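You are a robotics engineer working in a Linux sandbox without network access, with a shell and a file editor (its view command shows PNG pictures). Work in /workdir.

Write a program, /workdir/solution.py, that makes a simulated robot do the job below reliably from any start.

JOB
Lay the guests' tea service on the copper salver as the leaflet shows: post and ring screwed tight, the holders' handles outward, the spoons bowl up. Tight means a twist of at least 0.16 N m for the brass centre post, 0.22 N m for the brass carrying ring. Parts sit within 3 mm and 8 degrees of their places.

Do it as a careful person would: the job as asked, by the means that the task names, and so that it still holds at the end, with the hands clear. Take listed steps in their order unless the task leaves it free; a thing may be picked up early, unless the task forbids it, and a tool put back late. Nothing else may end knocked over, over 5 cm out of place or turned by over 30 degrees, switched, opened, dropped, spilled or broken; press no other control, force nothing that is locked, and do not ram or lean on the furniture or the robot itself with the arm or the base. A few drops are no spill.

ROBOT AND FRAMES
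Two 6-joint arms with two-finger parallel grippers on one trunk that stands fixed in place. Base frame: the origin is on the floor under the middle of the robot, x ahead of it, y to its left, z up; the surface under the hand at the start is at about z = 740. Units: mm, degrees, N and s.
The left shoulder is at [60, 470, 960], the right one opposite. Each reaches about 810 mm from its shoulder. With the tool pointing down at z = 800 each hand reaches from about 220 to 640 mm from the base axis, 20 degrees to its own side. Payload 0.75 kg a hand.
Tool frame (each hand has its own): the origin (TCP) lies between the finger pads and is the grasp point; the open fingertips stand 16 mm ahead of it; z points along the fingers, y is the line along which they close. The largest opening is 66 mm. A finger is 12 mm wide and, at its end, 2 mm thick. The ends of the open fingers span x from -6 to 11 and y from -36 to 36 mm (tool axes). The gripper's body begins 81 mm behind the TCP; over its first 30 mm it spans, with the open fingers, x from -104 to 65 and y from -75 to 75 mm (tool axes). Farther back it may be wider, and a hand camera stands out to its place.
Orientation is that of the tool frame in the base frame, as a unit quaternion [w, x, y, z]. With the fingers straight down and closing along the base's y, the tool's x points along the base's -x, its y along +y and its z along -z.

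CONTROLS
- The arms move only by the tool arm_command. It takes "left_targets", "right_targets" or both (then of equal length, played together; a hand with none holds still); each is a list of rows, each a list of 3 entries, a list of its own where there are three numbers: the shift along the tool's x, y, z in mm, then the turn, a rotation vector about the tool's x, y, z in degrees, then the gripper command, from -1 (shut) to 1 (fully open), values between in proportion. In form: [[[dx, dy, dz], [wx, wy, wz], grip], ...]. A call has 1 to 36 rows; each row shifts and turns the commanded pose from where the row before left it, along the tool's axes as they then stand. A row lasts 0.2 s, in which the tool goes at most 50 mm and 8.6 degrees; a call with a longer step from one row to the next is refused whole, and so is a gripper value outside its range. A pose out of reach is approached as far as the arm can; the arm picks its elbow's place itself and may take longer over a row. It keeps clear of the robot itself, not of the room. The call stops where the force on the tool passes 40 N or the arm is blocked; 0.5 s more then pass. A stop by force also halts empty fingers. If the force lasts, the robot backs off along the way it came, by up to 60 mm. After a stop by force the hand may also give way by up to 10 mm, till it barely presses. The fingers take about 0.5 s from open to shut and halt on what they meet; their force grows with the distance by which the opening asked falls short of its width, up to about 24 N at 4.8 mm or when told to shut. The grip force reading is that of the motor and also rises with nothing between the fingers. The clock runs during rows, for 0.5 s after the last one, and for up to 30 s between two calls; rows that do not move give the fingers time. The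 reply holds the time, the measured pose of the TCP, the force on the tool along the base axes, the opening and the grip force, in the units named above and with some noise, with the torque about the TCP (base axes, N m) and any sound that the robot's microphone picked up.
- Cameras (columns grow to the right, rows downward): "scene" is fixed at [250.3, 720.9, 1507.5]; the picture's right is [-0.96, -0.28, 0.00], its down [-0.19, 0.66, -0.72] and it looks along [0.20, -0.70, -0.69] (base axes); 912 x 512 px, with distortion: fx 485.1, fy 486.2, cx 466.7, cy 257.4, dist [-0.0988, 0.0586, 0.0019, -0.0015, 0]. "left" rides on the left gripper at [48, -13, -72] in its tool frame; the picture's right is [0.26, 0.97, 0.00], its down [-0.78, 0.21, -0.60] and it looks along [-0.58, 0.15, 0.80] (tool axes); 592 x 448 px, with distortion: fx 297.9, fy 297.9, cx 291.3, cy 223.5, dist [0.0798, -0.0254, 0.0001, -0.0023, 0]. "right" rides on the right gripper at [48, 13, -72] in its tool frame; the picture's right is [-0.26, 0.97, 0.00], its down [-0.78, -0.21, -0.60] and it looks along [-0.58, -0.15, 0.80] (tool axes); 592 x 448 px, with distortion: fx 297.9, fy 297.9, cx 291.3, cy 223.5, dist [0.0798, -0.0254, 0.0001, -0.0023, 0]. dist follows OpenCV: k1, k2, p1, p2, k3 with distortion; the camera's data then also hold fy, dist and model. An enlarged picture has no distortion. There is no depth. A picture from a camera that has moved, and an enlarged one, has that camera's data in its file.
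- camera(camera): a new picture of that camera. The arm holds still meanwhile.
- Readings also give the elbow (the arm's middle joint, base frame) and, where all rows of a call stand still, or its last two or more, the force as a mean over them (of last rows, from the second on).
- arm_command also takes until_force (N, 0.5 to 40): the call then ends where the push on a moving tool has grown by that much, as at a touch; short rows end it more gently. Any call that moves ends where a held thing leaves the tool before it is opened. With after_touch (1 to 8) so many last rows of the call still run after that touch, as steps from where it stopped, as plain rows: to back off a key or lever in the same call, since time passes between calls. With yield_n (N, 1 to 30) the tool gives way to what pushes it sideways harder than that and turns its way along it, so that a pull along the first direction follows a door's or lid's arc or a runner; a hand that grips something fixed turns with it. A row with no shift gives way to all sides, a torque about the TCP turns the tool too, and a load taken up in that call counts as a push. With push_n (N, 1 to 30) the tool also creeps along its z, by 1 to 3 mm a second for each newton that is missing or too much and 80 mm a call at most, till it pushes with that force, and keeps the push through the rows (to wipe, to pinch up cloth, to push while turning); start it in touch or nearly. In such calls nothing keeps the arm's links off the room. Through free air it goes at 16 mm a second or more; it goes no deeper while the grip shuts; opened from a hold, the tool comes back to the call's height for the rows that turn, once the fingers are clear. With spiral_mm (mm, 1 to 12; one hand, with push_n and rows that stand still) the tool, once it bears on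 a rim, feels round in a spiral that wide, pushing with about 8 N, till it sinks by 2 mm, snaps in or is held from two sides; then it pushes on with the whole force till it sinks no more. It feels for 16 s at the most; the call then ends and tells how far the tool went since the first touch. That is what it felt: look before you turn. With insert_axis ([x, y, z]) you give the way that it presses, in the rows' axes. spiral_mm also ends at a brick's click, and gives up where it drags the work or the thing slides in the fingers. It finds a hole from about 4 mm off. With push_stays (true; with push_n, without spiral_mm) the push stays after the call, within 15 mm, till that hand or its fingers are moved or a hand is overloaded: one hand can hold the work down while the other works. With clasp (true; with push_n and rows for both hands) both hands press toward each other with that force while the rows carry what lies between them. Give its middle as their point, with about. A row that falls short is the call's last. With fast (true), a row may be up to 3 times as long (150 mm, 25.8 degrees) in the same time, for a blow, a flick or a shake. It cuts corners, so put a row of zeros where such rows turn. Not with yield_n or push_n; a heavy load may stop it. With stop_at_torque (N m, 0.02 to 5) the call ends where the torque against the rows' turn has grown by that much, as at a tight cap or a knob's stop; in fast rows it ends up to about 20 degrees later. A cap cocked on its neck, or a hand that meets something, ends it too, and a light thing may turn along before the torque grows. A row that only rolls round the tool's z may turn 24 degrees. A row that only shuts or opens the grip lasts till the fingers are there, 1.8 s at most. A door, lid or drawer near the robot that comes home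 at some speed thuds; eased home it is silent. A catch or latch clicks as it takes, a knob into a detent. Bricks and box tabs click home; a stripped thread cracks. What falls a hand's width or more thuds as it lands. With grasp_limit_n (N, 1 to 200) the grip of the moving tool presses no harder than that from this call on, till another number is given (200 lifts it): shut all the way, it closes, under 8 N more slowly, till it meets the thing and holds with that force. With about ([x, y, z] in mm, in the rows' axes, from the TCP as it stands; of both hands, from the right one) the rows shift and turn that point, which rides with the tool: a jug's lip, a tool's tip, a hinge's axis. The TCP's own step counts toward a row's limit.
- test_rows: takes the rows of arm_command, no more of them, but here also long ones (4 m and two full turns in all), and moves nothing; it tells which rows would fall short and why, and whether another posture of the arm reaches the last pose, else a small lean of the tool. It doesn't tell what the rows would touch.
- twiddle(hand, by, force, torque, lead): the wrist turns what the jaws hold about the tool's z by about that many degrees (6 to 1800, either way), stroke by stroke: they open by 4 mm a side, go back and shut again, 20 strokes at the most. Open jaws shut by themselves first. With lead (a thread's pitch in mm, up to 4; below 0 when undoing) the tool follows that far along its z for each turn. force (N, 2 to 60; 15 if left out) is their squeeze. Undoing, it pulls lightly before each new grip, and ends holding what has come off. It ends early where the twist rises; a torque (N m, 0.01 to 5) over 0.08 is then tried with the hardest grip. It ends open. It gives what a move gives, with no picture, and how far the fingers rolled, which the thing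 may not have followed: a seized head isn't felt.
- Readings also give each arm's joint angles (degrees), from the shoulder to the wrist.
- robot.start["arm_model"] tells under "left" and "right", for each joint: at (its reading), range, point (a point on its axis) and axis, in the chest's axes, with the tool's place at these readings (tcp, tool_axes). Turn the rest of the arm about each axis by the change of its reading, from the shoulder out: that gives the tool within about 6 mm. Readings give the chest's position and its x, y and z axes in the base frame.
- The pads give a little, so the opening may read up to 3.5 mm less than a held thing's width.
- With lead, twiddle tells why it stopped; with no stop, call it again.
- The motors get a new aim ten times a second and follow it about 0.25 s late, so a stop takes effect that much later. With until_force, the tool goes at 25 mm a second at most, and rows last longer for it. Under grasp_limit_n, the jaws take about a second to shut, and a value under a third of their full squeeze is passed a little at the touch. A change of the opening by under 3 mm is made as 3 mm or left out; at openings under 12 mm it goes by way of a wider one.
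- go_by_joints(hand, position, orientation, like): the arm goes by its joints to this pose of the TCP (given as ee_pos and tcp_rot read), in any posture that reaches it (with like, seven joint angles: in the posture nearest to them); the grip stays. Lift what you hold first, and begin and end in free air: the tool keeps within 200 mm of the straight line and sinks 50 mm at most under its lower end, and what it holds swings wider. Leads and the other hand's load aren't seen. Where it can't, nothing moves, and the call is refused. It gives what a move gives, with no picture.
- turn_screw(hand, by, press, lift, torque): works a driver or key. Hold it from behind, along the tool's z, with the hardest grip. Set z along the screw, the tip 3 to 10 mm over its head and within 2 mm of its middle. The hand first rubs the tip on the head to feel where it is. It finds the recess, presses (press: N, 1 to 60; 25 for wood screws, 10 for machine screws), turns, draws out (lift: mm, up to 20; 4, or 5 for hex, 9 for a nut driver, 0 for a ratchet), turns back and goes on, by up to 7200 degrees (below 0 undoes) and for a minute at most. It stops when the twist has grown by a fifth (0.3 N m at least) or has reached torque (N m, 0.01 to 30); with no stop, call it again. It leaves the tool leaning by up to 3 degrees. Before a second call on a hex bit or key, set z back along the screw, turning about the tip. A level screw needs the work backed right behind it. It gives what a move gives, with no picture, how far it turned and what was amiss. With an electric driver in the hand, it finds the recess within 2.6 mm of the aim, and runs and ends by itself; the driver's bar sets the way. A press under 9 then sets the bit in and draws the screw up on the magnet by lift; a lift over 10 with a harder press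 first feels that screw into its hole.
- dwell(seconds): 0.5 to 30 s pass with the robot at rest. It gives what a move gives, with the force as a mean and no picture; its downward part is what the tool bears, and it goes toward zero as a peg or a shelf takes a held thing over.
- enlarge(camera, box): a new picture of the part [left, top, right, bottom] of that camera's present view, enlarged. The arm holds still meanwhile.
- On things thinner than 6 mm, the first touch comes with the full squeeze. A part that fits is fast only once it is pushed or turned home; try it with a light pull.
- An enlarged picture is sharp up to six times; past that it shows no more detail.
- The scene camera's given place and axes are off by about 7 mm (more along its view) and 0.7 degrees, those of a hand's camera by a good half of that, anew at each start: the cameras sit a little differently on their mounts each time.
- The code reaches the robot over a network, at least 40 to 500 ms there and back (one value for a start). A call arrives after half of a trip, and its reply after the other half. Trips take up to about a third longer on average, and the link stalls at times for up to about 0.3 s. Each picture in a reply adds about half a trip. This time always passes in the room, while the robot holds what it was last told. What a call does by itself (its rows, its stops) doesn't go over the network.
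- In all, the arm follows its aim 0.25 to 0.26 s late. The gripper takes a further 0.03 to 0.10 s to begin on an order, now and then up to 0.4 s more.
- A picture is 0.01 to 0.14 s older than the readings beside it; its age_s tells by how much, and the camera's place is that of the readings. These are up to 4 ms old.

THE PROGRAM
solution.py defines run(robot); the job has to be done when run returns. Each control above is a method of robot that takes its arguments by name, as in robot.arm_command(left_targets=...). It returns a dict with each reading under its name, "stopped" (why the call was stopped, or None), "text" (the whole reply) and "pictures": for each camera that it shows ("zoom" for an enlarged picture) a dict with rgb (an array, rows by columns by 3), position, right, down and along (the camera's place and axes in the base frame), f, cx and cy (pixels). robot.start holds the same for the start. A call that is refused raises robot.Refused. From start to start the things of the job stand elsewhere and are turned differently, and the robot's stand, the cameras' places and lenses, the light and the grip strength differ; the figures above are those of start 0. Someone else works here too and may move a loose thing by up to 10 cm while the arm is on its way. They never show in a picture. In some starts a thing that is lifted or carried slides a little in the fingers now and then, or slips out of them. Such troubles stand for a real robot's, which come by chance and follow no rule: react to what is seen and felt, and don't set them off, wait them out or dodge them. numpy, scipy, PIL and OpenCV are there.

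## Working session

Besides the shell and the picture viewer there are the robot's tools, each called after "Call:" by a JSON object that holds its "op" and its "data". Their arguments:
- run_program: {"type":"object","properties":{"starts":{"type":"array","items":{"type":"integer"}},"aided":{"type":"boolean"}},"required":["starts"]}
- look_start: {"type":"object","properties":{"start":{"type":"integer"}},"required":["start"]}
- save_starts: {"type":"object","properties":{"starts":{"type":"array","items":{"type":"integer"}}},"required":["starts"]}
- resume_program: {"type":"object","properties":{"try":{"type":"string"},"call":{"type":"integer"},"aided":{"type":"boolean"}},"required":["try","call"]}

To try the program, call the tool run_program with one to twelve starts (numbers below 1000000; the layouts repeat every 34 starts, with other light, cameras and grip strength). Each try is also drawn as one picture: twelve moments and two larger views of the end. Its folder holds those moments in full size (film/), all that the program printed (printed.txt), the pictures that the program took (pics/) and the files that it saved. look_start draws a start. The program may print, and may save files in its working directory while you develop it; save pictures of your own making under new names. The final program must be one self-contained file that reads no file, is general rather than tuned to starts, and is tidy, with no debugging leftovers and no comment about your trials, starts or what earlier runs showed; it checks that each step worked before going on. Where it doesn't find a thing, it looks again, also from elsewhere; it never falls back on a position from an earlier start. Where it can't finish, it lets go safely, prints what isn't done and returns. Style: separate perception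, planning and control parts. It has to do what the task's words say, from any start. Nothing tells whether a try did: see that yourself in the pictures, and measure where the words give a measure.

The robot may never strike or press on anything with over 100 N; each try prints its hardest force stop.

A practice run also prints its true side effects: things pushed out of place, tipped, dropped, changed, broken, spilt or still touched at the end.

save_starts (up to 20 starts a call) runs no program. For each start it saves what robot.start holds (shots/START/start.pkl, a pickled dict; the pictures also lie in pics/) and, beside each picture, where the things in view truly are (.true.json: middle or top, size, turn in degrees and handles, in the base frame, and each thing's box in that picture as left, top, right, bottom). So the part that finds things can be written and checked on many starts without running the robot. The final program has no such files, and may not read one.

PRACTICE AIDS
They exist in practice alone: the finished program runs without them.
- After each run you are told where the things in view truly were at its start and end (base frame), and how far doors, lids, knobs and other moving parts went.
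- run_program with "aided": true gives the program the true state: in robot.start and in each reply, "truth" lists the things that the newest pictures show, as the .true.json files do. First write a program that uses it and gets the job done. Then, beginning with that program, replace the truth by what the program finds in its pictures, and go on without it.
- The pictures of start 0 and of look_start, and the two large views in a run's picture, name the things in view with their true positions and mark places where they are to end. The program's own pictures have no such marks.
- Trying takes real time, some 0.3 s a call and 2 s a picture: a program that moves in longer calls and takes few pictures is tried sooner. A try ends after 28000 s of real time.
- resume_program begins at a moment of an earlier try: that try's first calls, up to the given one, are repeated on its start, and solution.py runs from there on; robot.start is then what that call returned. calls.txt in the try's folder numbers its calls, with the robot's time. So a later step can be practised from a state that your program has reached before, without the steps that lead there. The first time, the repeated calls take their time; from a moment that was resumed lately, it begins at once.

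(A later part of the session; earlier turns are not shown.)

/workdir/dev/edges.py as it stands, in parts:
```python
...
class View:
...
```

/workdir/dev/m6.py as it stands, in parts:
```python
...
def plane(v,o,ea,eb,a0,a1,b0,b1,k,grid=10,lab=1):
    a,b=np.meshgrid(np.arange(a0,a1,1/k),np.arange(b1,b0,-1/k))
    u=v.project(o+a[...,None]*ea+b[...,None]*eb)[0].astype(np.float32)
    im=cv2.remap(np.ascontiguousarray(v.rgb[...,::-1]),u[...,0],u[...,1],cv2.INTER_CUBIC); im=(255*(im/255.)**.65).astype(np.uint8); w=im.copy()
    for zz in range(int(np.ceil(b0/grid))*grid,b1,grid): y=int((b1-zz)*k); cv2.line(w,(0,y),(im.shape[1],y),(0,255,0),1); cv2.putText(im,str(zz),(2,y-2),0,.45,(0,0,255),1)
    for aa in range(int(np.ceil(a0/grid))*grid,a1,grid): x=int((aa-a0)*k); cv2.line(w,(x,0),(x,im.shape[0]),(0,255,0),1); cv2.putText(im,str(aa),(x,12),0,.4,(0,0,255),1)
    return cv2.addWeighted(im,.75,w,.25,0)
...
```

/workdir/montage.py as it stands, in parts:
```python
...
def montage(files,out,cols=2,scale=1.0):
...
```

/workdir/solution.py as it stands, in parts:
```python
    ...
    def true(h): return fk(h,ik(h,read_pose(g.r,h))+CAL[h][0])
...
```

```bash
cd /workdir; cat dev/rig.py; cat dev/edges.py
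```

```text
import numpy as np, pickle, cv2
from kin import *
class Rig:
    def __init__(s,robot):
        s.robot=robot; s.r=robot.start; s.cmd={h:read_pose(s.r,h) for h in SIDE}; s.grip={h:1. for h in SIDE}; s.log=[]; s.n=0
    def send(s,h,Ts,grip=None,**kw):
        if grip is not None: s.grip[h]=grip
        rows=[]
        for T in Ts:
            D=inv(s.cmd[h])@T; s.cmd[h]=T
            rows.append([D[:3,3].tolist(),np.degrees(Rot.from_matrix(D[:3,:3]).as_rotvec()).tolist(),s.grip[h]])
        for i in range(0,len(rows),36):
            s.r=s.robot.arm_command(**{h+'_targets':rows[i:i+36]},**kw)
            if s.r['stopped']: print('STOP',s.r['stopped'])
        return s.r
    def line(s,h,T,step=45,turn=8,**kw):
        A=s.cmd[h]; w=Rot.from_matrix(A[:3,:3].T@T[:3,:3]).as_rotvec()
        n=int(max(1,np.ceil(np.linalg.norm(T[:3,3]-A[:3,3])/step),np.ceil(np.degrees(np.linalg.norm(w))/turn)))
        return s.send(h,[pose(A[:3,:3]@rot(w*t),A[:3,3]*(1-t)+T[:3,3]*t) for t in np.arange(1,n+1)/n],**kw)
    def jmove(s,h,T,**kw):
        a=ik(h,s.cmd[h]); b=ik(h,T)
        if b is None: print('unreachable',T[:3,3]); return None
        for n in range(1,200):
            Ts=[fk(h,a+(b-a)*t) for t in np.arange(0,n+1)/n]
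            Ds=[inv(A)@B for A,B in zip(Ts,Ts[1:])]
            if max(np.linalg.norm(D[:3,3]) for D in Ds)<45 and max(Rot.from_matrix(D[:3,:3]).magnitude() for D in Ds)<np.radians(8): break
        return s.send(h,Ts[1:],**kw)
    def snap(s,cam,box=None,tag=''):
        if box is None: p=s.robot.camera(camera=cam)['pictures'][cam]
        else: p=s.robot.enlarge(camera=cam,box=[int(b) for b in box])['pictures']['zoom']
        s.n+=1
        s.log.append(dict(cam=cam,pic=p,r={k:v for k,v in s.r.items() if k not in('pictures','text')},cmd=dict(s.cmd),tag=tag,box=box))
        return p
    def save(s): pickle.dump(s.log,open('log.pkl','wb'))
    def show(s,h,t=''):
        r=s.r; e=inv(s.cmd[h])@read_pose(r,h); qc=ik(h,s.cmd[h])
        print(t,round(r['time_s'],1),r[h+'_ee_pos'],'err',np.round(read_pose(r,h)[:3,3]-s.cmd[h][:3,3],1),'dq',None if qc is None else np.round(np.degrees(joints(r,h)-qc),2),'F',r[h+'_wrist_force'],r[h+'_torque'],'gap',r[h+'_finger_gap'],r[h+'_grasp_force'],r['stopped'] or '')
    def anchor(s,h,T=None):
        T=s.cmd[h] if T is None else T
        s.r=s.robot.go_by_joints(hand=h,position=T[:3,3].tolist(),orientation=np.roll(Rot.from_matrix(T[:3,:3]).as_quat(),1).tolist(),like=s.r[h+'_joint angles']); s.cmd[h]=T
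import numpy as np, cv2
from kin import *
class View:
    def __init__(s,pic):
        s.rgb=pic['rgb']; s.f=pic['f']; s.c=np.array([pic['cx'],pic['cy']])
        R=np.c_[pic['right'],pic['down'],pic['along']]; u,_,vt=np.linalg.svd(R)
        s.T=pose(u@vt,pic['position']); s.T0=s.T.copy()
        im=cv2.GaussianBlur(s.rgb.astype(np.float32),(0,0),0.6); t=im.sum(2)+40
        s.feat=np.dstack([np.sqrt(im.mean(2)+8)/16*1.5,(im[...,2]-im[...,0])/t*1.5,(im[...,1]-im[...,0])/t*2.5]).astype(np.float32)
        s.hidden=cv2.dilate((im.max(2)<28).astype(np.uint8),np.ones((7,7)))
    def project(s,X):
        Y=(X-s.T[:3,3])@s.T[:3,:3]; return s.f*Y[...,:2]/Y[...,2:]+s.c,Y
def apply(T,X): return X@T[:3,:3].T+T[:3,3]
class Lathe:
    def __init__(s,prof,T=np.eye(4),crease=25):
        s.p=np.array(prof,float); s.T=T; d=np.diff(s.p,axis=0); s.len=np.linalg.norm(d,axis=1); s.n=np.c_[d[:,1],-d[:,0]]/s.len[:,None]
        s.sharp=(s.n[1:]*s.n[:-1]).sum(1)<np.cos(np.radians(crease))
    def keys(s,eye,step):
        e=apply(inv(s.T),eye); K=[]
        for i in range(1,len(s.p)-1):
            r,z=s.p[i]
            if r<0.3: continue
            th=np.linspace(0,2*np.pi,int(np.clip(2*np.pi*r/step,12,160)),endpoint=False)
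            a=e[0]*np.cos(th)+e[1]*np.sin(th)-r; f1=s.n[i-1,0]*a+s.n[i-1,1]*(e[2]-z)>0; f2=s.n[i,0]*a+s.n[i,1]*(e[2]-z)>0
            m=(f1!=f2)|(s.sharp[i-1]&f1)
            K.append(np.c_[np.full(m.sum(),i),np.zeros(m.sum()),th[m],np.zeros(m.sum())])
        for i,(nr,nz) in enumerate(s.n):
            if abs(nr)<1e-3: continue
            c=(s.p[i,0]-nz/nr*(e[2]-s.p[i,1]))/max(np.hypot(e[0],e[1]),1e-6)
            if abs(c)>=1: continue
            n=int(round(s.len[i]/step))
            for sg in(-1,1):
                t=(np.arange(n)+.5)/max(n,1); K.append(np.c_[np.full(n,i),t,np.full(n,np.arctan2(e[1],e[0])+sg*np.arccos(c)),np.ones(n)])
        return np.vstack(K) if K else np.zeros((0,4))
    def at(s,K):
        i=K[:,0].astype(int); d=s.p[i+1]-s.p[i]; rz_=s.p[i]+d*K[:,1:2]; c,sn=np.cos(K[:,2]),np.sin(K[:,2])
        X=np.c_[rz_[:,0]*c,rz_[:,0]*sn,rz_[:,1]]; D=np.where(K[:,3:]>0,np.c_[d[:,0]*c,d[:,0]*sn,d[:,1]],np.c_[-sn,c,0*c])
        return apply(s.T,X),D@s.T[:3,:3].T
    def hides(s,X,eye,margin=.8):
        W=inv(s.T); L=np.linalg.norm(X-eye,axis=1)[:,None]; X=apply(W,X); e=apply(W,eye); D=X-e
        r0,z0=s.p[:-1].T; dr,dz=np.diff(s.p,axis=0).T; dz=np.where(np.abs(dz)<1e-3,1e-3,dz); k=dr/dz
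        a0=r0+k*(e[2]-z0); a1=k*D[:,2:]
        A=(D[:,:2]**2).sum(1)[:,None]-a1**2; B=(D[:,:2]@e[:2])[:,None]-a0*a1; C=e[:2]@e[:2]-a0**2
        disc=B*B-A*C; sq=np.sqrt(np.maximum(disc,0)); hit=np.zeros(len(X),bool)
        for sg in(-1,1):
            t=(-B+sg*sq)/A; u=(e[2]+t*D[:,2:]-z0)/dz
            hit|=((disc>0)&(u>=0)&(u<=1)&(t>0)&(t<1-margin/L)).any(1)
        return hit
class Wire:
    def __init__(s,pts): s.p=np.array(pts,float)
    def keys(s,eye,step):
        K=[]
        for i in range(len(s.p)-1):
            n=int(np.clip(np.linalg.norm(s.p[i+1]-s.p[i])/step,1,120)); K.append(np.c_[np.full(n,i),(np.arange(n)+.5)/n])
        return np.vstack(K)
    def at(s,K):
        i=K[:,0].astype(int); d=s.p[i+1]-s.p[i]; return s.p[i]+d*K[:,1:2],d
    def hides(s,X,eye): return np.zeros(len(X),bool)
def sample(v,parts,step_px=7):
    eye=v.T[:3,3]; Ks=[]
    for p in parts:
        c=p.T[:3,3] if isinstance(p,Lathe) else p.p.mean(0)
        Ks.append(p.keys(eye,step_px*np.linalg.norm(c-eye)/v.f))
    XD=[p.at(K) for p,K in zip(parts,Ks)]; X=np.vstack([a for a,b in XD])
    u,Y=v.project(X); h,w=v.rgb.shape[:2]
    ok=(Y[:,2]>20)&(u[:,0]>6)&(u[:,0]<w-7)&(u[:,1]>6)&(u[:,1]<h-7)
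    ok[ok]=v.hidden[u[ok,1].astype(int),u[ok,0].astype(int)]==0
    for p in parts:
        if ok.any(): ok[ok]=~p.hides(X[ok],eye)
    o=np.cumsum([0]+[len(K) for K in Ks])
    return [K[ok[a:b]] for K,a,b in zip(Ks,o,o[1:])]
def points(parts,Ks):
    XD=[p.at(K) for p,K in zip(parts,Ks)]; return np.vstack([a for a,b in XD]),np.vstack([b for a,b in XD])
def normals(v,X,D):
    u,_=v.project(X); t=v.project(X+.01*D/np.linalg.norm(D,axis=1)[:,None])[0]-u; t/=np.linalg.norm(t,axis=1)[:,None]+1e-12
    return u,np.c_[t[:,1],-t[:,0]],t
def search(v,u,n,t,sig,w=(1,1,1)):
    L=int(np.ceil(2.5*sig))+2; s=np.arange(-L,L+.1,.5)
    P=u[:,None,None]+s[None,:,None,None]*n[:,None,None]+np.array([-1.5,0,1.5])[None,None,:,None]*t[:,None,None]
    P=P.reshape(len(u),-1,2).astype(np.float32)
    F=cv2.remap(v.feat,P[...,0],P[...,1],cv2.INTER_LINEAR,borderMode=cv2.BORDER_REPLICATE).reshape(len(u),len(s),3,3).mean(2)*w
    G=np.linalg.norm(F[:,2:]-F[:,:-2],axis=2); s=s[1:-1]
    pk=(G[:,1:-1]>=G[:,2:])&(G[:,1:-1]>G[:,:-2]); sc=pk*(G[:,1:-1]/(G[:,1:-1]+.06))*np.exp(-.5*(s[1:-1]/sig)**2)
    i=sc.argmax(1)+1; r=np.arange(len(u)); a,b,c=G[r,i-1],G[r,i],G[r,i+1]
    d=s[i]+.25*(a-c)/np.minimum(a-2*b+c,-1e-9)
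    return np.where(sc.max(1)>0,d,0),np.where(sc.max(1)>0,b**2/(b**2+.04**2),0)
def draw(v,parts,k=2,step=3):
    im=cv2.resize(v.rgb[...,::-1],None,fx=k,fy=k,interpolation=cv2.INTER_CUBIC)
    X,_=points(parts,sample(v,parts,step))
    for p in v.project(X)[0]: cv2.circle(im,tuple((((p+.5)*k-.5)*16).astype(int).tolist()),10,(0,255,0),-1,cv2.LINE_AA,4)
    return im
def twist(x,c): R=rot(x[3:]); return pose(R,c-R@c+x[:3])
def fit(groups,model,P,free,sigs,prior=None,cam_sig=(10,.05),w=(1,1,1)):
    """groups: lists of views sharing a camera pose; model(P,g) -> parts"""
    P=dict(P); P0=dict(P); nf=len(free)
    for sig in sigs:
        H=np.zeros((nf+6*len(groups),)*2); b=np.zeros(len(H)); res=[]
        for gi,g in enumerate(groups):
            parts=model(P,gi); alts=[model({**P,k:P[k]+.01},gi) for k in free]
            idx=np.r_[np.arange(nf),nf+6*gi+np.arange(6)]
            for v in g:
                Ks=sample(v,parts); X,D=points(parts,Ks)
                if len(X)<5: continue
                u,n,t=normals(v,X,D); d,wt=search(v,u,n,t,sig,w); Y=v.project(X)[1]
                A=(np.c_[n,-(n*Y[:,:2]).sum(1)/Y[:,2]]*v.f/Y[:,2:])@v.T[:3,:3].T
                J=np.c_[np.array([((points(a,Ks)[0]-X)*A).sum(1)/.01 for a in alts]).reshape(nf,len(X)).T,-A,-np.cross(X-v.T[:3,3],A)]
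                wt=wt/(1+(d/(.8*sig))**2)**2/max(sig,1)**2
                H[np.ix_(idx,idx)]+=J.T@(J*wt[:,None]); b[idx]+=J.T@(wt*d); res.append(d)
            v=g[0]; e=np.r_[v.T[:3,3]-v.T0[:3,3],Rot.from_matrix(v.T[:3,:3]@v.T0[:3,:3].T).as_rotvec()]; iv=1/np.repeat(cam_sig,3)**2
            H[idx[nf:],idx[nf:]]+=iv; b[idx[nf:]]-=iv*e
        for i,k in enumerate(free): s=(prior or {}).get(k,1.); H[i,i]+=1/s**2; b[i]-=(P[k]-P0[k])/s**2*(k in (prior or {}))
        x=np.linalg.solve(H,b)
        for i,k in enumerate(free): P[k]+=x[i]
        for gi,g in enumerate(groups):
            M=twist(x[nf+6*gi:nf+6*gi+6],g[0].T[:3,3])
            for v in g: v.T=M@v.T
    res=np.concatenate(res) if res else np.zeros(1)
    return P,np.mean(np.abs(res)<.6),len(res)
def coarse(g,parts,rng=40,rolls=(0,),blur=1.5):
    v=g[0]; X,D=points(parts,sample(v,parts,6)); u,n,t=normals(v,X,D)
    F=cv2.GaussianBlur(v.feat,(0,0),blur); gx=cv2.Sobel(F,cv2.CV_32F,1,0)/8; gy=cv2.Sobel(F,cv2.CV_32F,0,1)/8
    Gs=[]
    for a in np.arange(8)*np.pi/8:
        G=np.linalg.norm(gx*np.cos(a)+gy*np.sin(a),axis=2)-np.linalg.norm(-gx*np.sin(a)+gy*np.cos(a),axis=2)*.7; G=np.maximum(G,0); G=G/(G+.02); G[v.hidden>0]=.1
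        Gs.append(np.pad(G,rng+60,constant_values=.1))
    k=np.round(np.arctan2(n[:,1],n[:,0])/np.pi*8).astype(int)%8; best=None; m=u.mean(0); axis=X.mean(0)-v.T[:3,3]; axis/=np.linalg.norm(axis); T=v.T.copy()
    for ro in rolls:
        v.T=twist(np.r_[0,0,0,axis*np.radians(ro)],T[:3,3])@T; ui=np.round(v.project(X)[0]).astype(int)+60; S=np.zeros((2*rng+1,)*2)
        for (x,y),j in zip(ui,k): S+=Gs[j][y:y+2*rng+1,x:x+2*rng+1]
        i=np.unravel_index(S.argmax(),S.shape)
        if best is None or S[i]>best[0]: best=(S[i],np.array(i[::-1])-rng,v.T.copy())
    a=np.r_[m-v.c,v.f]; b=np.r_[m+best[1]-v.c,v.f]; a/=np.linalg.norm(a); b/=np.linalg.norm(b)
    N=best[2].copy(); N[:3,:3]=N[:3,:3]@rot(np.cross(b,a))
    for w in g: w.T=N.copy()
    return best[0]/len(X)
class Slab(Wire):
    def __init__(s,x0,x1,y0,y1,z0,z1):
        s.b=(x0,x1,y0,y1); c=[(x0,y0),(x1,y0),(x1,y1),(x0,y1),(x0,y0)]; s.p=np.array([(*a,z) for z in(z1,z0) for a in c],float)
    def keys(s,eye,step):
        K=Wire.keys(s,eye,step); x0,x1,y0,y1=s.b; f=[eye[1]<y0,eye[0]>x1,eye[1]>y1,eye[0]<x0]
        return K[np.isin(K[:,0],[i+5*f[i] for i in range(4)])]
```

View /workdir/start0/pics/000_scene.png

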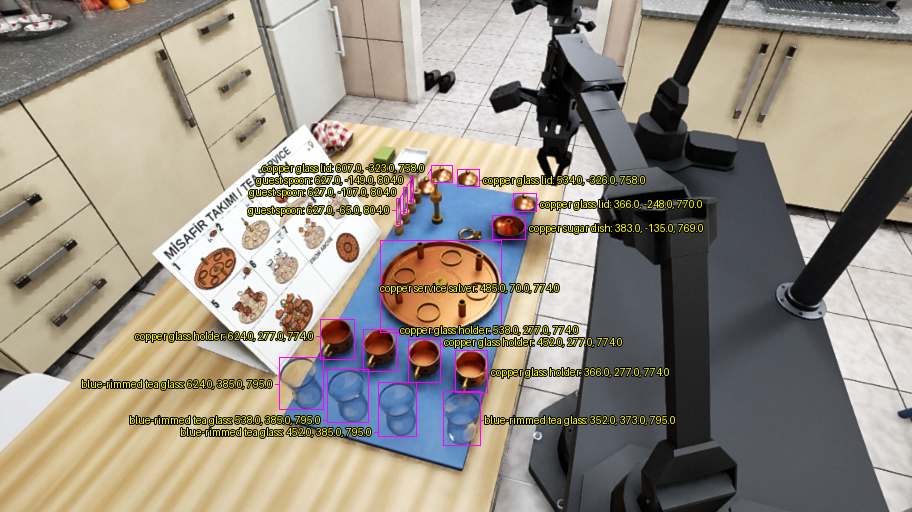

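```bash
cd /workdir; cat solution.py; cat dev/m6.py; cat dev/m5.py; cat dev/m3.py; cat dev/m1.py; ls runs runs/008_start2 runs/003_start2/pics
```

```text
import sys; sys.path.insert(0,'/workdir/dev')
from rig import *
from edges import View
CAL,MOUNT,SC=pickle.load(open('/workdir/dev/cal2.pkl','rb'))
def run(robot):
    sys.stdout=open('out.txt','w'); np.set_printoptions(suppress=True,linewidth=200,precision=2)
    g=Rig(robot)
    def true(h): return fk(h,ik(h,read_pose(g.r,h))+CAL[h][0])
    def goto(h,T):
        q=ik(h,T)
        if q is None or abs(q[4])>2.15 or abs(q[5])>3: print('skip',q); return False
        g.jmove(h,fk(h,q-CAL[h][0]-np.radians([0,1.2,.4,0,.2,0]))); return True
    def zoom(cam,C,f,c,P,w,tag):
        Y=(inv(C)@[*P,1])[:3]; u=f*Y[:2]/Y[2]+c; k=w*f/Y[2]; W,H=(912,512) if cam=='scene' else (592,448)
        g.snap(cam,[max(0,u[0]-k),max(0,u[1]-k),min(W,u[0]+k),min(H,u[1]+k)],tag); g.log[-1].update(C=C,true={h:true(h) for h in SIDE},P=P)
    sc=robot.start['pictures']['scene']; sf,scc=sc['f'],np.array([sc['cx'],sc['cy']])
    g.anchor('left',tool('left',[330,300,1050])); g.anchor('right',tool('right',[250,-680,1050]))
    P=np.array([380,150,930.]); d=P+[0,0,80]-SC[:3,3]; d/=np.linalg.norm(d); z=np.array([0,0,-1.])+d*d[2]; z/=np.linalg.norm(z)
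    for a in (0,90,180,270):
        T=pose(np.c_[d,np.cross(z,d),z]@rz(np.radians(a)),P)
        if goto('left',T):
            for grip in (1,-1):
                g.send('left',[g.cmd['left']]*2,grip=grip); zoom('scene',SC,sf,scc,P-z*95,135,f'grip{a}'); zoom('scene',SC,sf,scc,P-z*35,65,f'tip{a}')
                g.snap('left',[0,0,592,448],'fingers')
    g.send('left',[g.cmd['left']]*2,grip=1)
    def side(h,P,az,el,dist,w,tag):
        P=np.array(P,float); al=rz(np.radians(az))@[np.cos(np.radians(el)),0,-np.sin(np.radians(el))]
        T=tool(h,P,90-el-25,0,az-10*SIDE[h]*-1); T[:3,3]=P-al*dist-T[:3,:3]@MOUNT[h][:3,3]
        up=T.copy(); up[2,3]=max(T[2,3],980)
        if not goto(h,up): return
        if goto(h,T):
            C=true(h)@CAL[h][1]; zoom(h,C,297.9,np.array([291.3,223.5]),P,w,tag); g.snap(h,[0,0,592,448],'full'); g.log[-1].update(C=C)
        goto(h,up)
    side('left',[266,315,774],-50,35,260,50,'holder')
    side('left',[524,315,774],-20,25,300,50,'holder')
    side('left',[524,435,795],10,20,300,60,'glass')
    side('left',[226,560,765],60,65,220,70,'lying')
    goto('left',tool('left',[330,560,1050]))
    side('right',[524,-198,770],60,12,260,40,'lid')
    side('right',[356,-266,761],70,12,230,40,'lid')
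    side('right',[454,-85,810],75,15,330,75,'post')
    side('right',[378,-85,778],20,25,200,40,'ring')
    side('right',[378,-85,778],70,20,300,40,'ring')
    side('right',[527,-141,804],80,15,300,65,'spoon')
    side('right',[527,-141,804],20,15,280,65,'spoon')
    side('right',[253,-77,769],95,20,300,50,'dish')
    g.save(); sys.stdout.flush()
from edges import *
import pickle,sys
sys.path.insert(0,'..'); from montage import montage
L=pickle.load(open('../runs/008_start2/log.pkl','rb')); print([e['tag'] for e in L])
def plane(v,o,ea,eb,a0,a1,b0,b1,k,grid=10,lab=1):
    a,b=np.meshgrid(np.arange(a0,a1,1/k),np.arange(b1,b0,-1/k))
    u=v.project(o+a[...,None]*ea+b[...,None]*eb)[0].astype(np.float32)
    im=cv2.remap(np.ascontiguousarray(v.rgb[...,::-1]),u[...,0],u[...,1],cv2.INTER_CUBIC); im=(255*(im/255.)**.65).astype(np.uint8); w=im.copy()
    for zz in range(int(np.ceil(b0/grid))*grid,b1,grid): y=int((b1-zz)*k); cv2.line(w,(0,y),(im.shape[1],y),(0,255,0),1); cv2.putText(im,str(zz),(2,y-2),0,.45,(0,0,255),1)
    for aa in range(int(np.ceil(a0/grid))*grid,a1,grid): x=int((aa-a0)*k); cv2.line(w,(x,0),(x,im.shape[0]),(0,255,0),1); cv2.putText(im,str(aa),(x,12),0,.4,(0,0,255),1)
    return cv2.addWeighted(im,.75,w,.25,0)
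if __name__=='__main__':
  ims=[]
  for tag,n,ax in (('grip0',0,1),('grip90',0,0),('tip0',0,1),('tip90',0,0),('tip0',1,1),('grip180',1,1)):
    E=[e for e in L if e['tag']==tag]
    if not E: continue
    e=E[n]; v=View(e['pic']); v.T=e['C']; T=e['true']['left']
    ims.append(plane(v,T[:3,3],T[:3,ax],-T[:3,2],*((-120,120,-30,230,2.5,20) if 'grip' in tag else (-66,66,-25,105,4.6,10))))
  montage(ims,'../v/m.png',3)
from m3 import *
_,Ts=pickle.load(open('m2.pkl','rb'))
def rect(v,base,w,h0,h1,k):
    d=v.T[:3,3]-base; d[2]=0; d/=np.linalg.norm(d); e=np.cross([0,0,1],d)
    a,z=np.meshgrid(np.arange(-w,w,1/k),np.arange(h1,h0,-1/k))
    u=v.project(base+a[...,None]*e+z[...,None]*np.array([0,0,1.]))[0].astype(np.float32)
    im=cv2.remap(np.ascontiguousarray(v.rgb[...,::-1]),u[...,0],u[...,1],cv2.INTER_CUBIC); o=im.copy()
    for zz in range(int(np.ceil(h0/10))*10,h1,10): y=int((h1-zz)*k); cv2.line(o,(0,y),(im.shape[1],y),(255,255,255),1); cv2.putText(im,str(zz),(2,y-2),0,.45,(0,0,0),1)
    for aa in range(-(w//10)*10,w,10): x=int((aa+w)*k); cv2.line(o,(x,0),(x,im.shape[0]),(255,255,255),1)
    return cv2.addWeighted(im,.65,o,.35,0)
if __name__=='__main__':
  ims=[]
  for s,i,d,w,h0,h1 in [(16,4,(75,-205),30,-15,135),(16,5,(0,-205),30,-15,65),(16,6,(142,-177),30,-15,115),(16,7,(-33,207),40,-25,70),(16,8,(-33,315),40,-25,110),(5,9,(139,-318),40,-30,60),(5,10,(-102,-205),45,-45,75)]:
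    L=pickle.load(open(f'../runs/005_start{s}/log.pkl','rb')); v=View(L[i]['pic']); v.T=Ts[list(C).index(s)]
    ims.append(rect(v,np.r_[np.add(C[s],d),752.],w,h0,h1,6))
  H=900; M=np.hstack([np.pad(i,((0,H-i.shape[0]),(0,0),(0,0))) for i in ims[:3]+[ims[4]]]); N=np.hstack([np.pad(i,((0,720-i.shape[0]),(0,0),(0,0))) for i in [ims[3]]+ims[5:]])
  cv2.imwrite('../v/m.png',np.vstack([M,np.pad(N,((0,0),(0,M.shape[1]-N.shape[1]),(0,0)))]))
from m1 import *
import m1
P.update(td=94,sd=80,sr=24,rimw=3,rimz=14,Rf=118,Rb=120,tr=7.5,ti=6.2,st=10,mx0=-150,mx1=168,my0=-360,my1=358)
def mat(P,c): return [Slab(P['mx0']+c[0],P['mx1']+c[0],P['my0']+c[1],P['my1']+c[1],740,752)]
if __name__=='__main__':
  out=[]
  for s in C:
    L=pickle.load(open(f'../runs/005_start{s}/log.pkl','rb'))
    for i,e in enumerate(L):
        if e['tag']!='view': continue
        v=View(e['pic']); parts=salver(P,C[s])+mat(P,C[s]); sc=coarse([v],parts,40,(-6,-3,0,3,6))
        _,a,n=fit([[v]],lambda P,i:parts,P,[],[6,5,4,3,3,2,2,1.5,1,1],cam_sig=(15,.1))
        out.append(dict(s=s,i=i,h=e['cam'],T=v.T,T0=v.T0,r=e['r'],cmd=e['cmd'],a=a,n=n))
        if i%4==0 and s==2:
            Tr=read_pose(e['r'],e['cam']); D=inv(Tr)@v.T@inv(v.T0)@Tr
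            print(s,i,e['cam'],round(sc,2),round(a,2),n,D[:3,3].round(1),np.degrees(Rot.from_matrix(D[:3,:3]).as_rotvec()).round(1),np.degrees(joints(e['r'],e['cam'])).round())
  pickle.dump(out,open('m3.pkl','wb')); print(np.percentile([o['a'] for o in out],[0,5,10,25,50,75]))
from edges import *
import pickle,sys
sys.path.insert(0,'..'); from montage import montage
P=dict(R=126,rimw=2,rimz=16,Rf=116,Rb=120,fl=4,sd=78,sr=23.5,sw=2,sh=7,td=98,tr=7.2,ti=6,tz=44,br=16,bt=14,bh=8,st=10.5,
  mx0=-160,mx1=160,my0=-360,my1=350)
def salver(P,c):
    g=type('o',(),P); at=lambda r,a:pose(p=[c[0]+r*np.cos(a),c[1]+r*np.sin(a),752])
    L=[Lathe([(0,0),(g.Rb,0),(g.R,g.rimz),(g.R-g.rimw,g.rimz),(g.Rf,g.fl),(0,g.fl)],at(0,0)),
       Lathe([(g.br+1,g.fl),(g.br,g.fl),(g.bt,g.fl+g.bh),(4,g.fl+g.bh),(4,g.fl+g.bh+g.st-1),(3,g.fl+g.bh+g.st),(0,g.fl+g.bh+g.st)],at(0,0))]
    for a in np.arange(4)*np.pi/2:
        L.append(Lathe([(g.sr+1,g.fl),(g.sr,g.fl),(g.sr,g.fl+g.sh),(g.sr-g.sw,g.fl+g.sh),(g.sr-g.sw-1,g.fl)],at(g.sd,a)))
        L.append(Lathe([(g.tr+1,g.fl),(g.tr,g.fl),(g.tr,g.tz),(g.ti,g.tz),(g.ti-1,g.tz-20)],at(g.td,a+np.pi/4)))
    return L
def mat(P,c):
    g=type('o',(),P)
    return [Wire(np.array([[g.mx0,g.my0,752],[g.mx1,g.my0,752],[g.mx1,g.my1,752],[g.mx0,g.my1,752],[g.mx0,g.my0,752]])+[c[0],c[1],0])]
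C={2:(385,120),5:(385,70),16:(385,170)}
if __name__=='__main__':
    ims=[]
    for s in C:
        L=pickle.load(open(f'../runs/005_start{s}/log.pkl','rb'))
        v=View(L[1]['pic']); ims.append(draw(v,salver(P,C[s]),1))
        v=View(L[11]['pic']); ims.append(draw(v,salver(P,C[s])+mat(P,C[s]),1))
    montage(ims,'../v/m.png',2)
runs:
003_start2
004_start2
005_start16
005_start2
005_start5
006_start2
007_start2
008_start2

runs/003_start2/pics:
000_left.json
000_left.png
000_right.json
000_right.png
000_scene.json
000_scene.png
001_zoom.json
001_zoom.png
002_zoom.json
002_zoom.png
003_zoom.json
003_zoom.png
004_zoom.json
004_zoom.png
005_zoom.json
005_zoom.png
006_zoom.json
006_zoom.png
007_zoom.json
007_zoom.png
008_zoom.json
008_zoom.png
009_zoom.json
009_zoom.png
010_zoom.json
010_zoom.png
011_zoom.json
011_zoom.png

runs/008_start2:
calls.txt
film
film.png
log.pkl
out.txt
pics
printed.txt
solution.py
```

```bash
cd /workdir/dev; cat ../montage.py; python3 - <<'E'
import pickle,sys,cv2,numpy as np
sys.path.insert(0,'..'); from montage import montage
L=pickle.load(open('../runs/008_start2/log.pkl','rb'))
print([(i,e['tag']) for i,e in enumerate(L)])
ims=[np.ascontiguousarray(e['pic']['rgb'][...,::-1]) for e in L if e['tag'] in('holder','glass','lying','lid','post','ring','spoon','dish')]
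montage(ims,'../v/m.png',4)
E
```

```text
import sys,cv2,numpy as np
def montage(files,out,cols=2,scale=1.0):
    ims=[cv2.imread(f) if isinstance(f,str) else f for f in files]
    h=max(i.shape[0] for i in ims); w=max(i.shape[1] for i in ims)
    rows=(len(ims)+cols-1)//cols
    M=np.zeros((rows*h,cols*w,3),np.uint8)
    for k,i in enumerate(ims):
        M[(k//cols)*h:(k//cols)*h+i.shape[0],(k%cols)*w:(k%cols)*w+i.shape[1]]=i
    if scale!=1: M=cv2.resize(M,None,fx=scale,fy=scale,interpolation=cv2.INTER_AREA if scale<1 else cv2.INTER_CUBIC)
    cv2.imwrite(out,M)
if __name__=='__main__':
    montage(sys.argv[4:],sys.argv[1],int(sys.argv[2]),float(sys.argv[3]))
[(0, 'grip0'), (1, 'tip0'), (2, 'fingers'), (3, 'grip0'), (4, 'tip0'), (5, 'fingers'), (6, 'grip90'), (7, 'tip90'), (8, 'fingers'), (9, 'grip90'), (10, 'tip90'), (11, 'fingers'), (12, 'grip180'), (13, 'tip180'), (14, 'fingers'), (15, 'grip180'), (16, 'tip180'), (17, 'fingers'), (18, 'grip270'), (19, 'tip270'), (20, 'fingers'), (21, 'grip270'), (22, 'tip270'), (23, 'fingers'), (24, 'holder'), (25, 'full'), (26, 'holder'), (27, 'full'), (28, 'glass'), (29, 'full'), (30, 'lying'), (31, 'full'), (32, 'lid'), (33, 'full'), (34, 'lid'), (35, 'full'), (36, 'post'), (37, 'full'), (38, 'ring'), (39, 'full'), (40, 'ring'), (41, 'full'), (42, 'spoon'), (43, 'full'), (44, 'spoon'), (45, 'full'), (46, 'dish'), (47, 'full')]
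```

View /workdir/v/m.png

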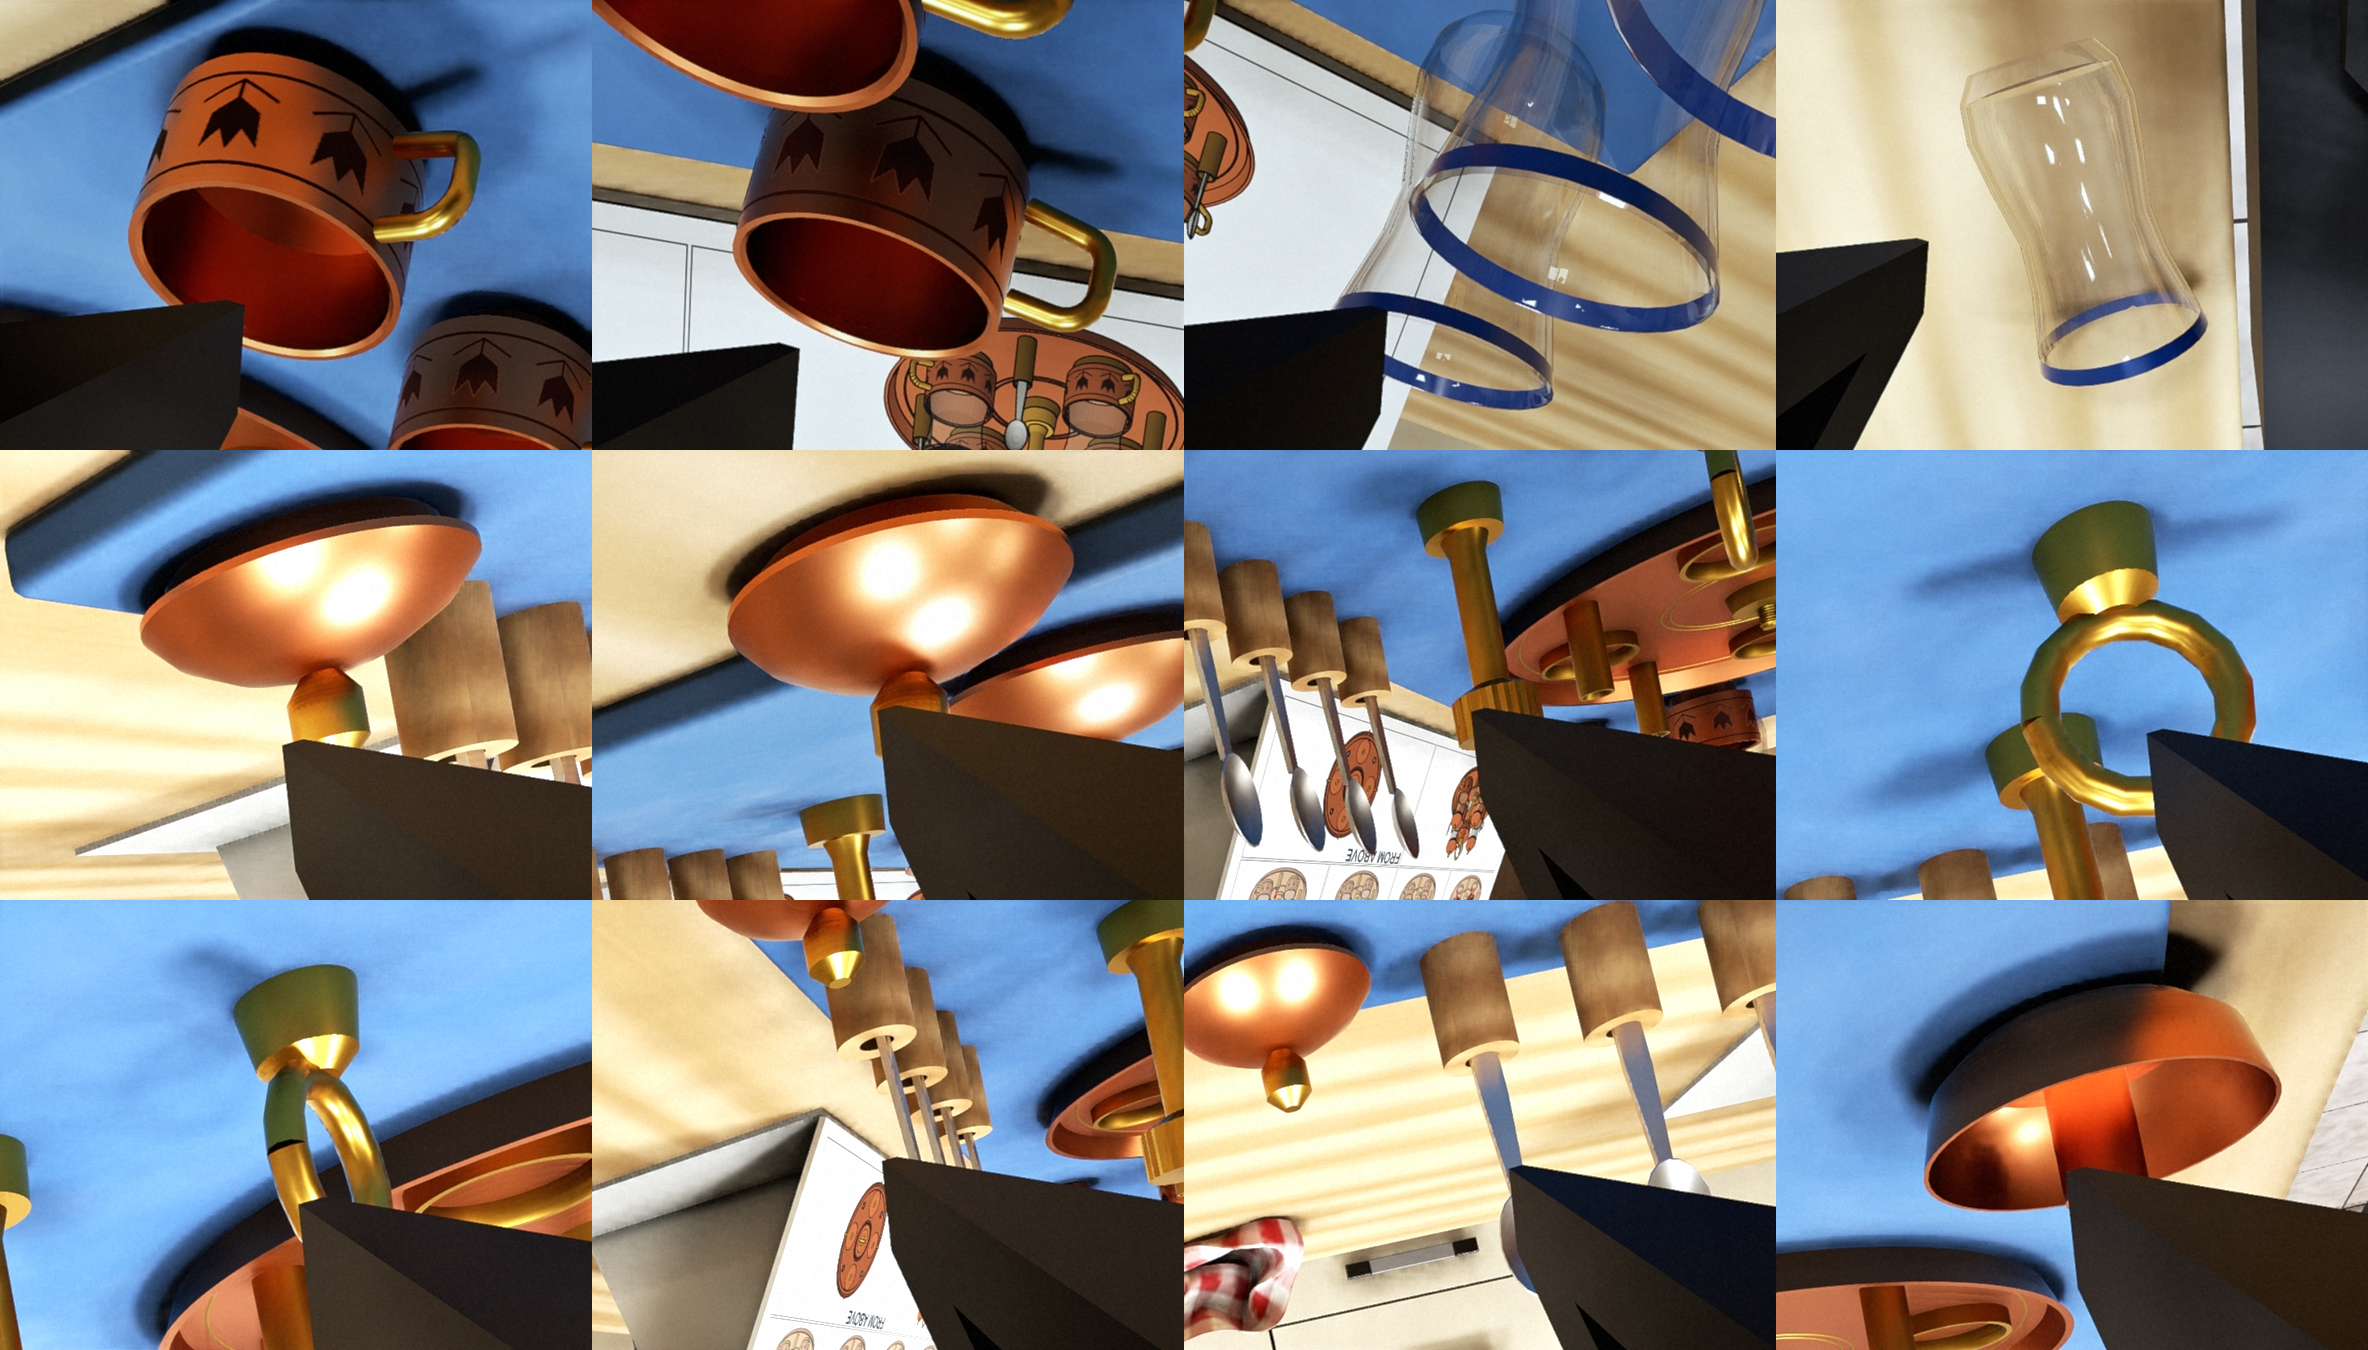

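```bash
cd /workdir/dev; python3 - <<'E'
import json,glob
for f in ['../shots/2/pics/000_scene.true.json']:
    import os
    print(os.listdir('../shots/2'),os.listdir('../shots/2/pics'))
    for t in json.load(open(f)): print(t)
E
```

```text
['start.pkl', 'pics'] ['000_scene.png', '000_left.json', '000_left.png', '000_scene.json', '000_scene.true.json', '000_right.true.json', '000_right.png', '000_left.true.json', '000_right.json']
time_s
things
```

```bash
cd /workdir/dev; python3 - <<'E'
import json,glob
for t in json.load(open('../shots/2/pics/000_scene.true.json'))['things']: print({k:v for k,v in t.items() if k!='box'})
from m6 import *
from m5 import rect
for i in range(24,48,2): print(i,L[i]['tag'],L[i]['P'],L[i]['C'][:3,3].round())
E
```

```text
{'name': 'copper service salver', 'centre': [385.0, 120.0, 774.0], 'size': [252.0, 252.0, 44.0], 'yaw': -90.0, 'tilt': 0, 'foot_top_z': [752.0, 796.0]}
{'name': 'copper sugar dish', 'centre': [253.0, -77.0, 769.0], 'size': [76.0, 76.0, 34.0], 'yaw': -4.0, 'tilt': 0, 'foot_top_z': [752.0, 786.0]}
{'name': 'copper glass holder', 'centre': [266.0, 327.0, 774.0], 'size': [80.0, 56.0, 43.0], 'yaw': 90.0, 'tilt': 0, 'foot_top_z': [752.0, 795.0]}
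{'name': 'blue-rimmed tea glass', 'centre': [226.0, 560.0, 765.0], 'size': [57.0, 57.0, 86.0], 'yaw': -168.0, 'tilt': 86, 'foot_top_z': [724.0, 806.0]}
{'name': 'copper glass lid', 'centre': [246.0, -224.0, 770.0], 'size': [58.0, 58.0, 37.0], 'yaw': -69.0, 'tilt': 0, 'foot_top_z': [752.0, 789.0]}
{'name': 'guest spoon', 'centre': [527.0, -15.0, 804.0], 'size': [19.0, 5.0, 105.0], 'yaw': -90.0, 'tilt': 4, 'foot_top_z': [752.0, 857.0]}
{'name': 'copper glass holder', 'centre': [352.0, 327.0, 774.0], 'size': [80.0, 56.0, 43.0], 'yaw': 90.0, 'tilt': 0, 'foot_top_z': [752.0, 795.0]}
{'name': 'blue-rimmed tea glass', 'centre': [352.0, 435.0, 795.0], 'size': [57.0, 57.0, 86.0], 'yaw': -90.0, 'tilt': 0, 'foot_top_z': [752.0, 838.0]}
{'name': 'copper glass lid', 'centre': [356.0, -266.0, 761.0], 'size': [58.0, 58.0, 37.0], 'yaw': 2.0, 'tilt': 7, 'foot_top_z': [739.0, 783.0]}
{'name': 'guest spoon', 'centre': [527.0, -57.0, 804.0], 'size': [19.0, 5.0, 105.0], 'yaw': -90.0, 'tilt': 4, 'foot_top_z': [752.0, 857.0]}
{'name': 'copper glass holder', 'centre': [438.0, 327.0, 774.0], 'size': [80.0, 56.0, 43.0], 'yaw': 90.0, 'tilt': 0, 'foot_top_z': [752.0, 795.0]}
{'name': 'blue-rimmed tea glass', 'centre': [438.0, 435.0, 795.0], 'size': [57.0, 57.0, 86.0], 'yaw': -90.0, 'tilt': 0, 'foot_top_z': [752.0, 838.0]}
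{'name': 'copper glass lid', 'centre': [347.0, -193.0, 770.0], 'size': [58.0, 58.0, 37.0], 'yaw': -88.0, 'tilt': 0, 'foot_top_z': [752.0, 789.0]}
{'name': 'guest spoon', 'centre': [527.0, -99.0, 804.0], 'size': [19.0, 5.0, 105.0], 'yaw': -90.0, 'tilt': 4, 'foot_top_z': [752.0, 857.0]}
{'name': 'copper glass holder', 'centre': [524.0, 327.0, 774.0], 'size': [80.0, 56.0, 43.0], 'yaw': 90.0, 'tilt': 0, 'foot_top_z': [752.0, 795.0]}
{'name': 'blue-rimmed tea glass', 'centre': [524.0, 435.0, 795.0], 'size': [57.0, 57.0, 86.0], 'yaw': -90.0, 'tilt': 0, 'foot_top_z': [752.0, 838.0]}
['grip0', 'tip0', 'fingers', 'grip0', 'tip0', 'fingers', 'grip90', 'tip90', 'fingers', 'grip90', 'tip90', 'fingers', 'grip180', 'tip180', 'fingers', 'grip180', 'tip180', 'fingers', 'grip270', 'tip270', 'fingers', 'grip270', 'tip270', 'fingers', 'holder', 'full', 'holder', 'full', 'glass', 'full', 'lying', 'full', 'lid', 'full', 'lid', 'full', 'post', 'full', 'ring', 'full', 'ring', 'full', 'spoon', 'full', 'spoon', 'full', 'dish', 'full']
24 holder [266. 315. 774.] [130. 482. 946.]
26 holder [524. 315. 774.] [270. 409. 925.]
28 glass [524. 435. 795.] [247. 383. 922.]
30 lying [226. 560. 765.] [182. 479. 991.]
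32 lid [ 524. -198.  770.] [ 391. -423.  832.]
34 lid [ 356. -266.  761.] [ 274. -484.  813.]
36 post [454. -85. 810.] [ 365. -398.  902.]
38 ring [378. -85. 778.] [ 200. -137.  872.]
40 ring [378. -85. 778.] [ 275. -353.  888.]
42 spoon [ 527. -141.  804.] [ 472. -433.  890.]
44 spoon [ 527. -141.  804.] [ 265. -225.  884.]
46 dish [253. -77. 769.] [ 275. -366.  878.]
```

```bash
cd /workdir/dev; cat > m7.py <<'E'
from m6 import *
def side(i,base,w,h0,h1,k,grid=5):
    e=L[i]; v=View(e['pic']); v.T=e['C']; base=np.array(base,float); d=v.T[:3,3]-base; d[2]=0; d/=np.linalg.norm(d)
    return plane(v,base,np.cross([0,0,1],d),np.array([0,0,1.]),-w,w,h0,h1,k,grid)
if __name__=='__main__':
    ims=[side(32,(524,-198,752),35,-10,50,10),side(38,(378,-85,752),35,-10,60,10),side(46,(253,-77,752),44,-20,50,8),side(26,(524,315,752),58,-20,65,6)]
    montage(ims,'../v/m.png',2)
E
python3 m7.py >/dev/null
```

```text
(no output)
```

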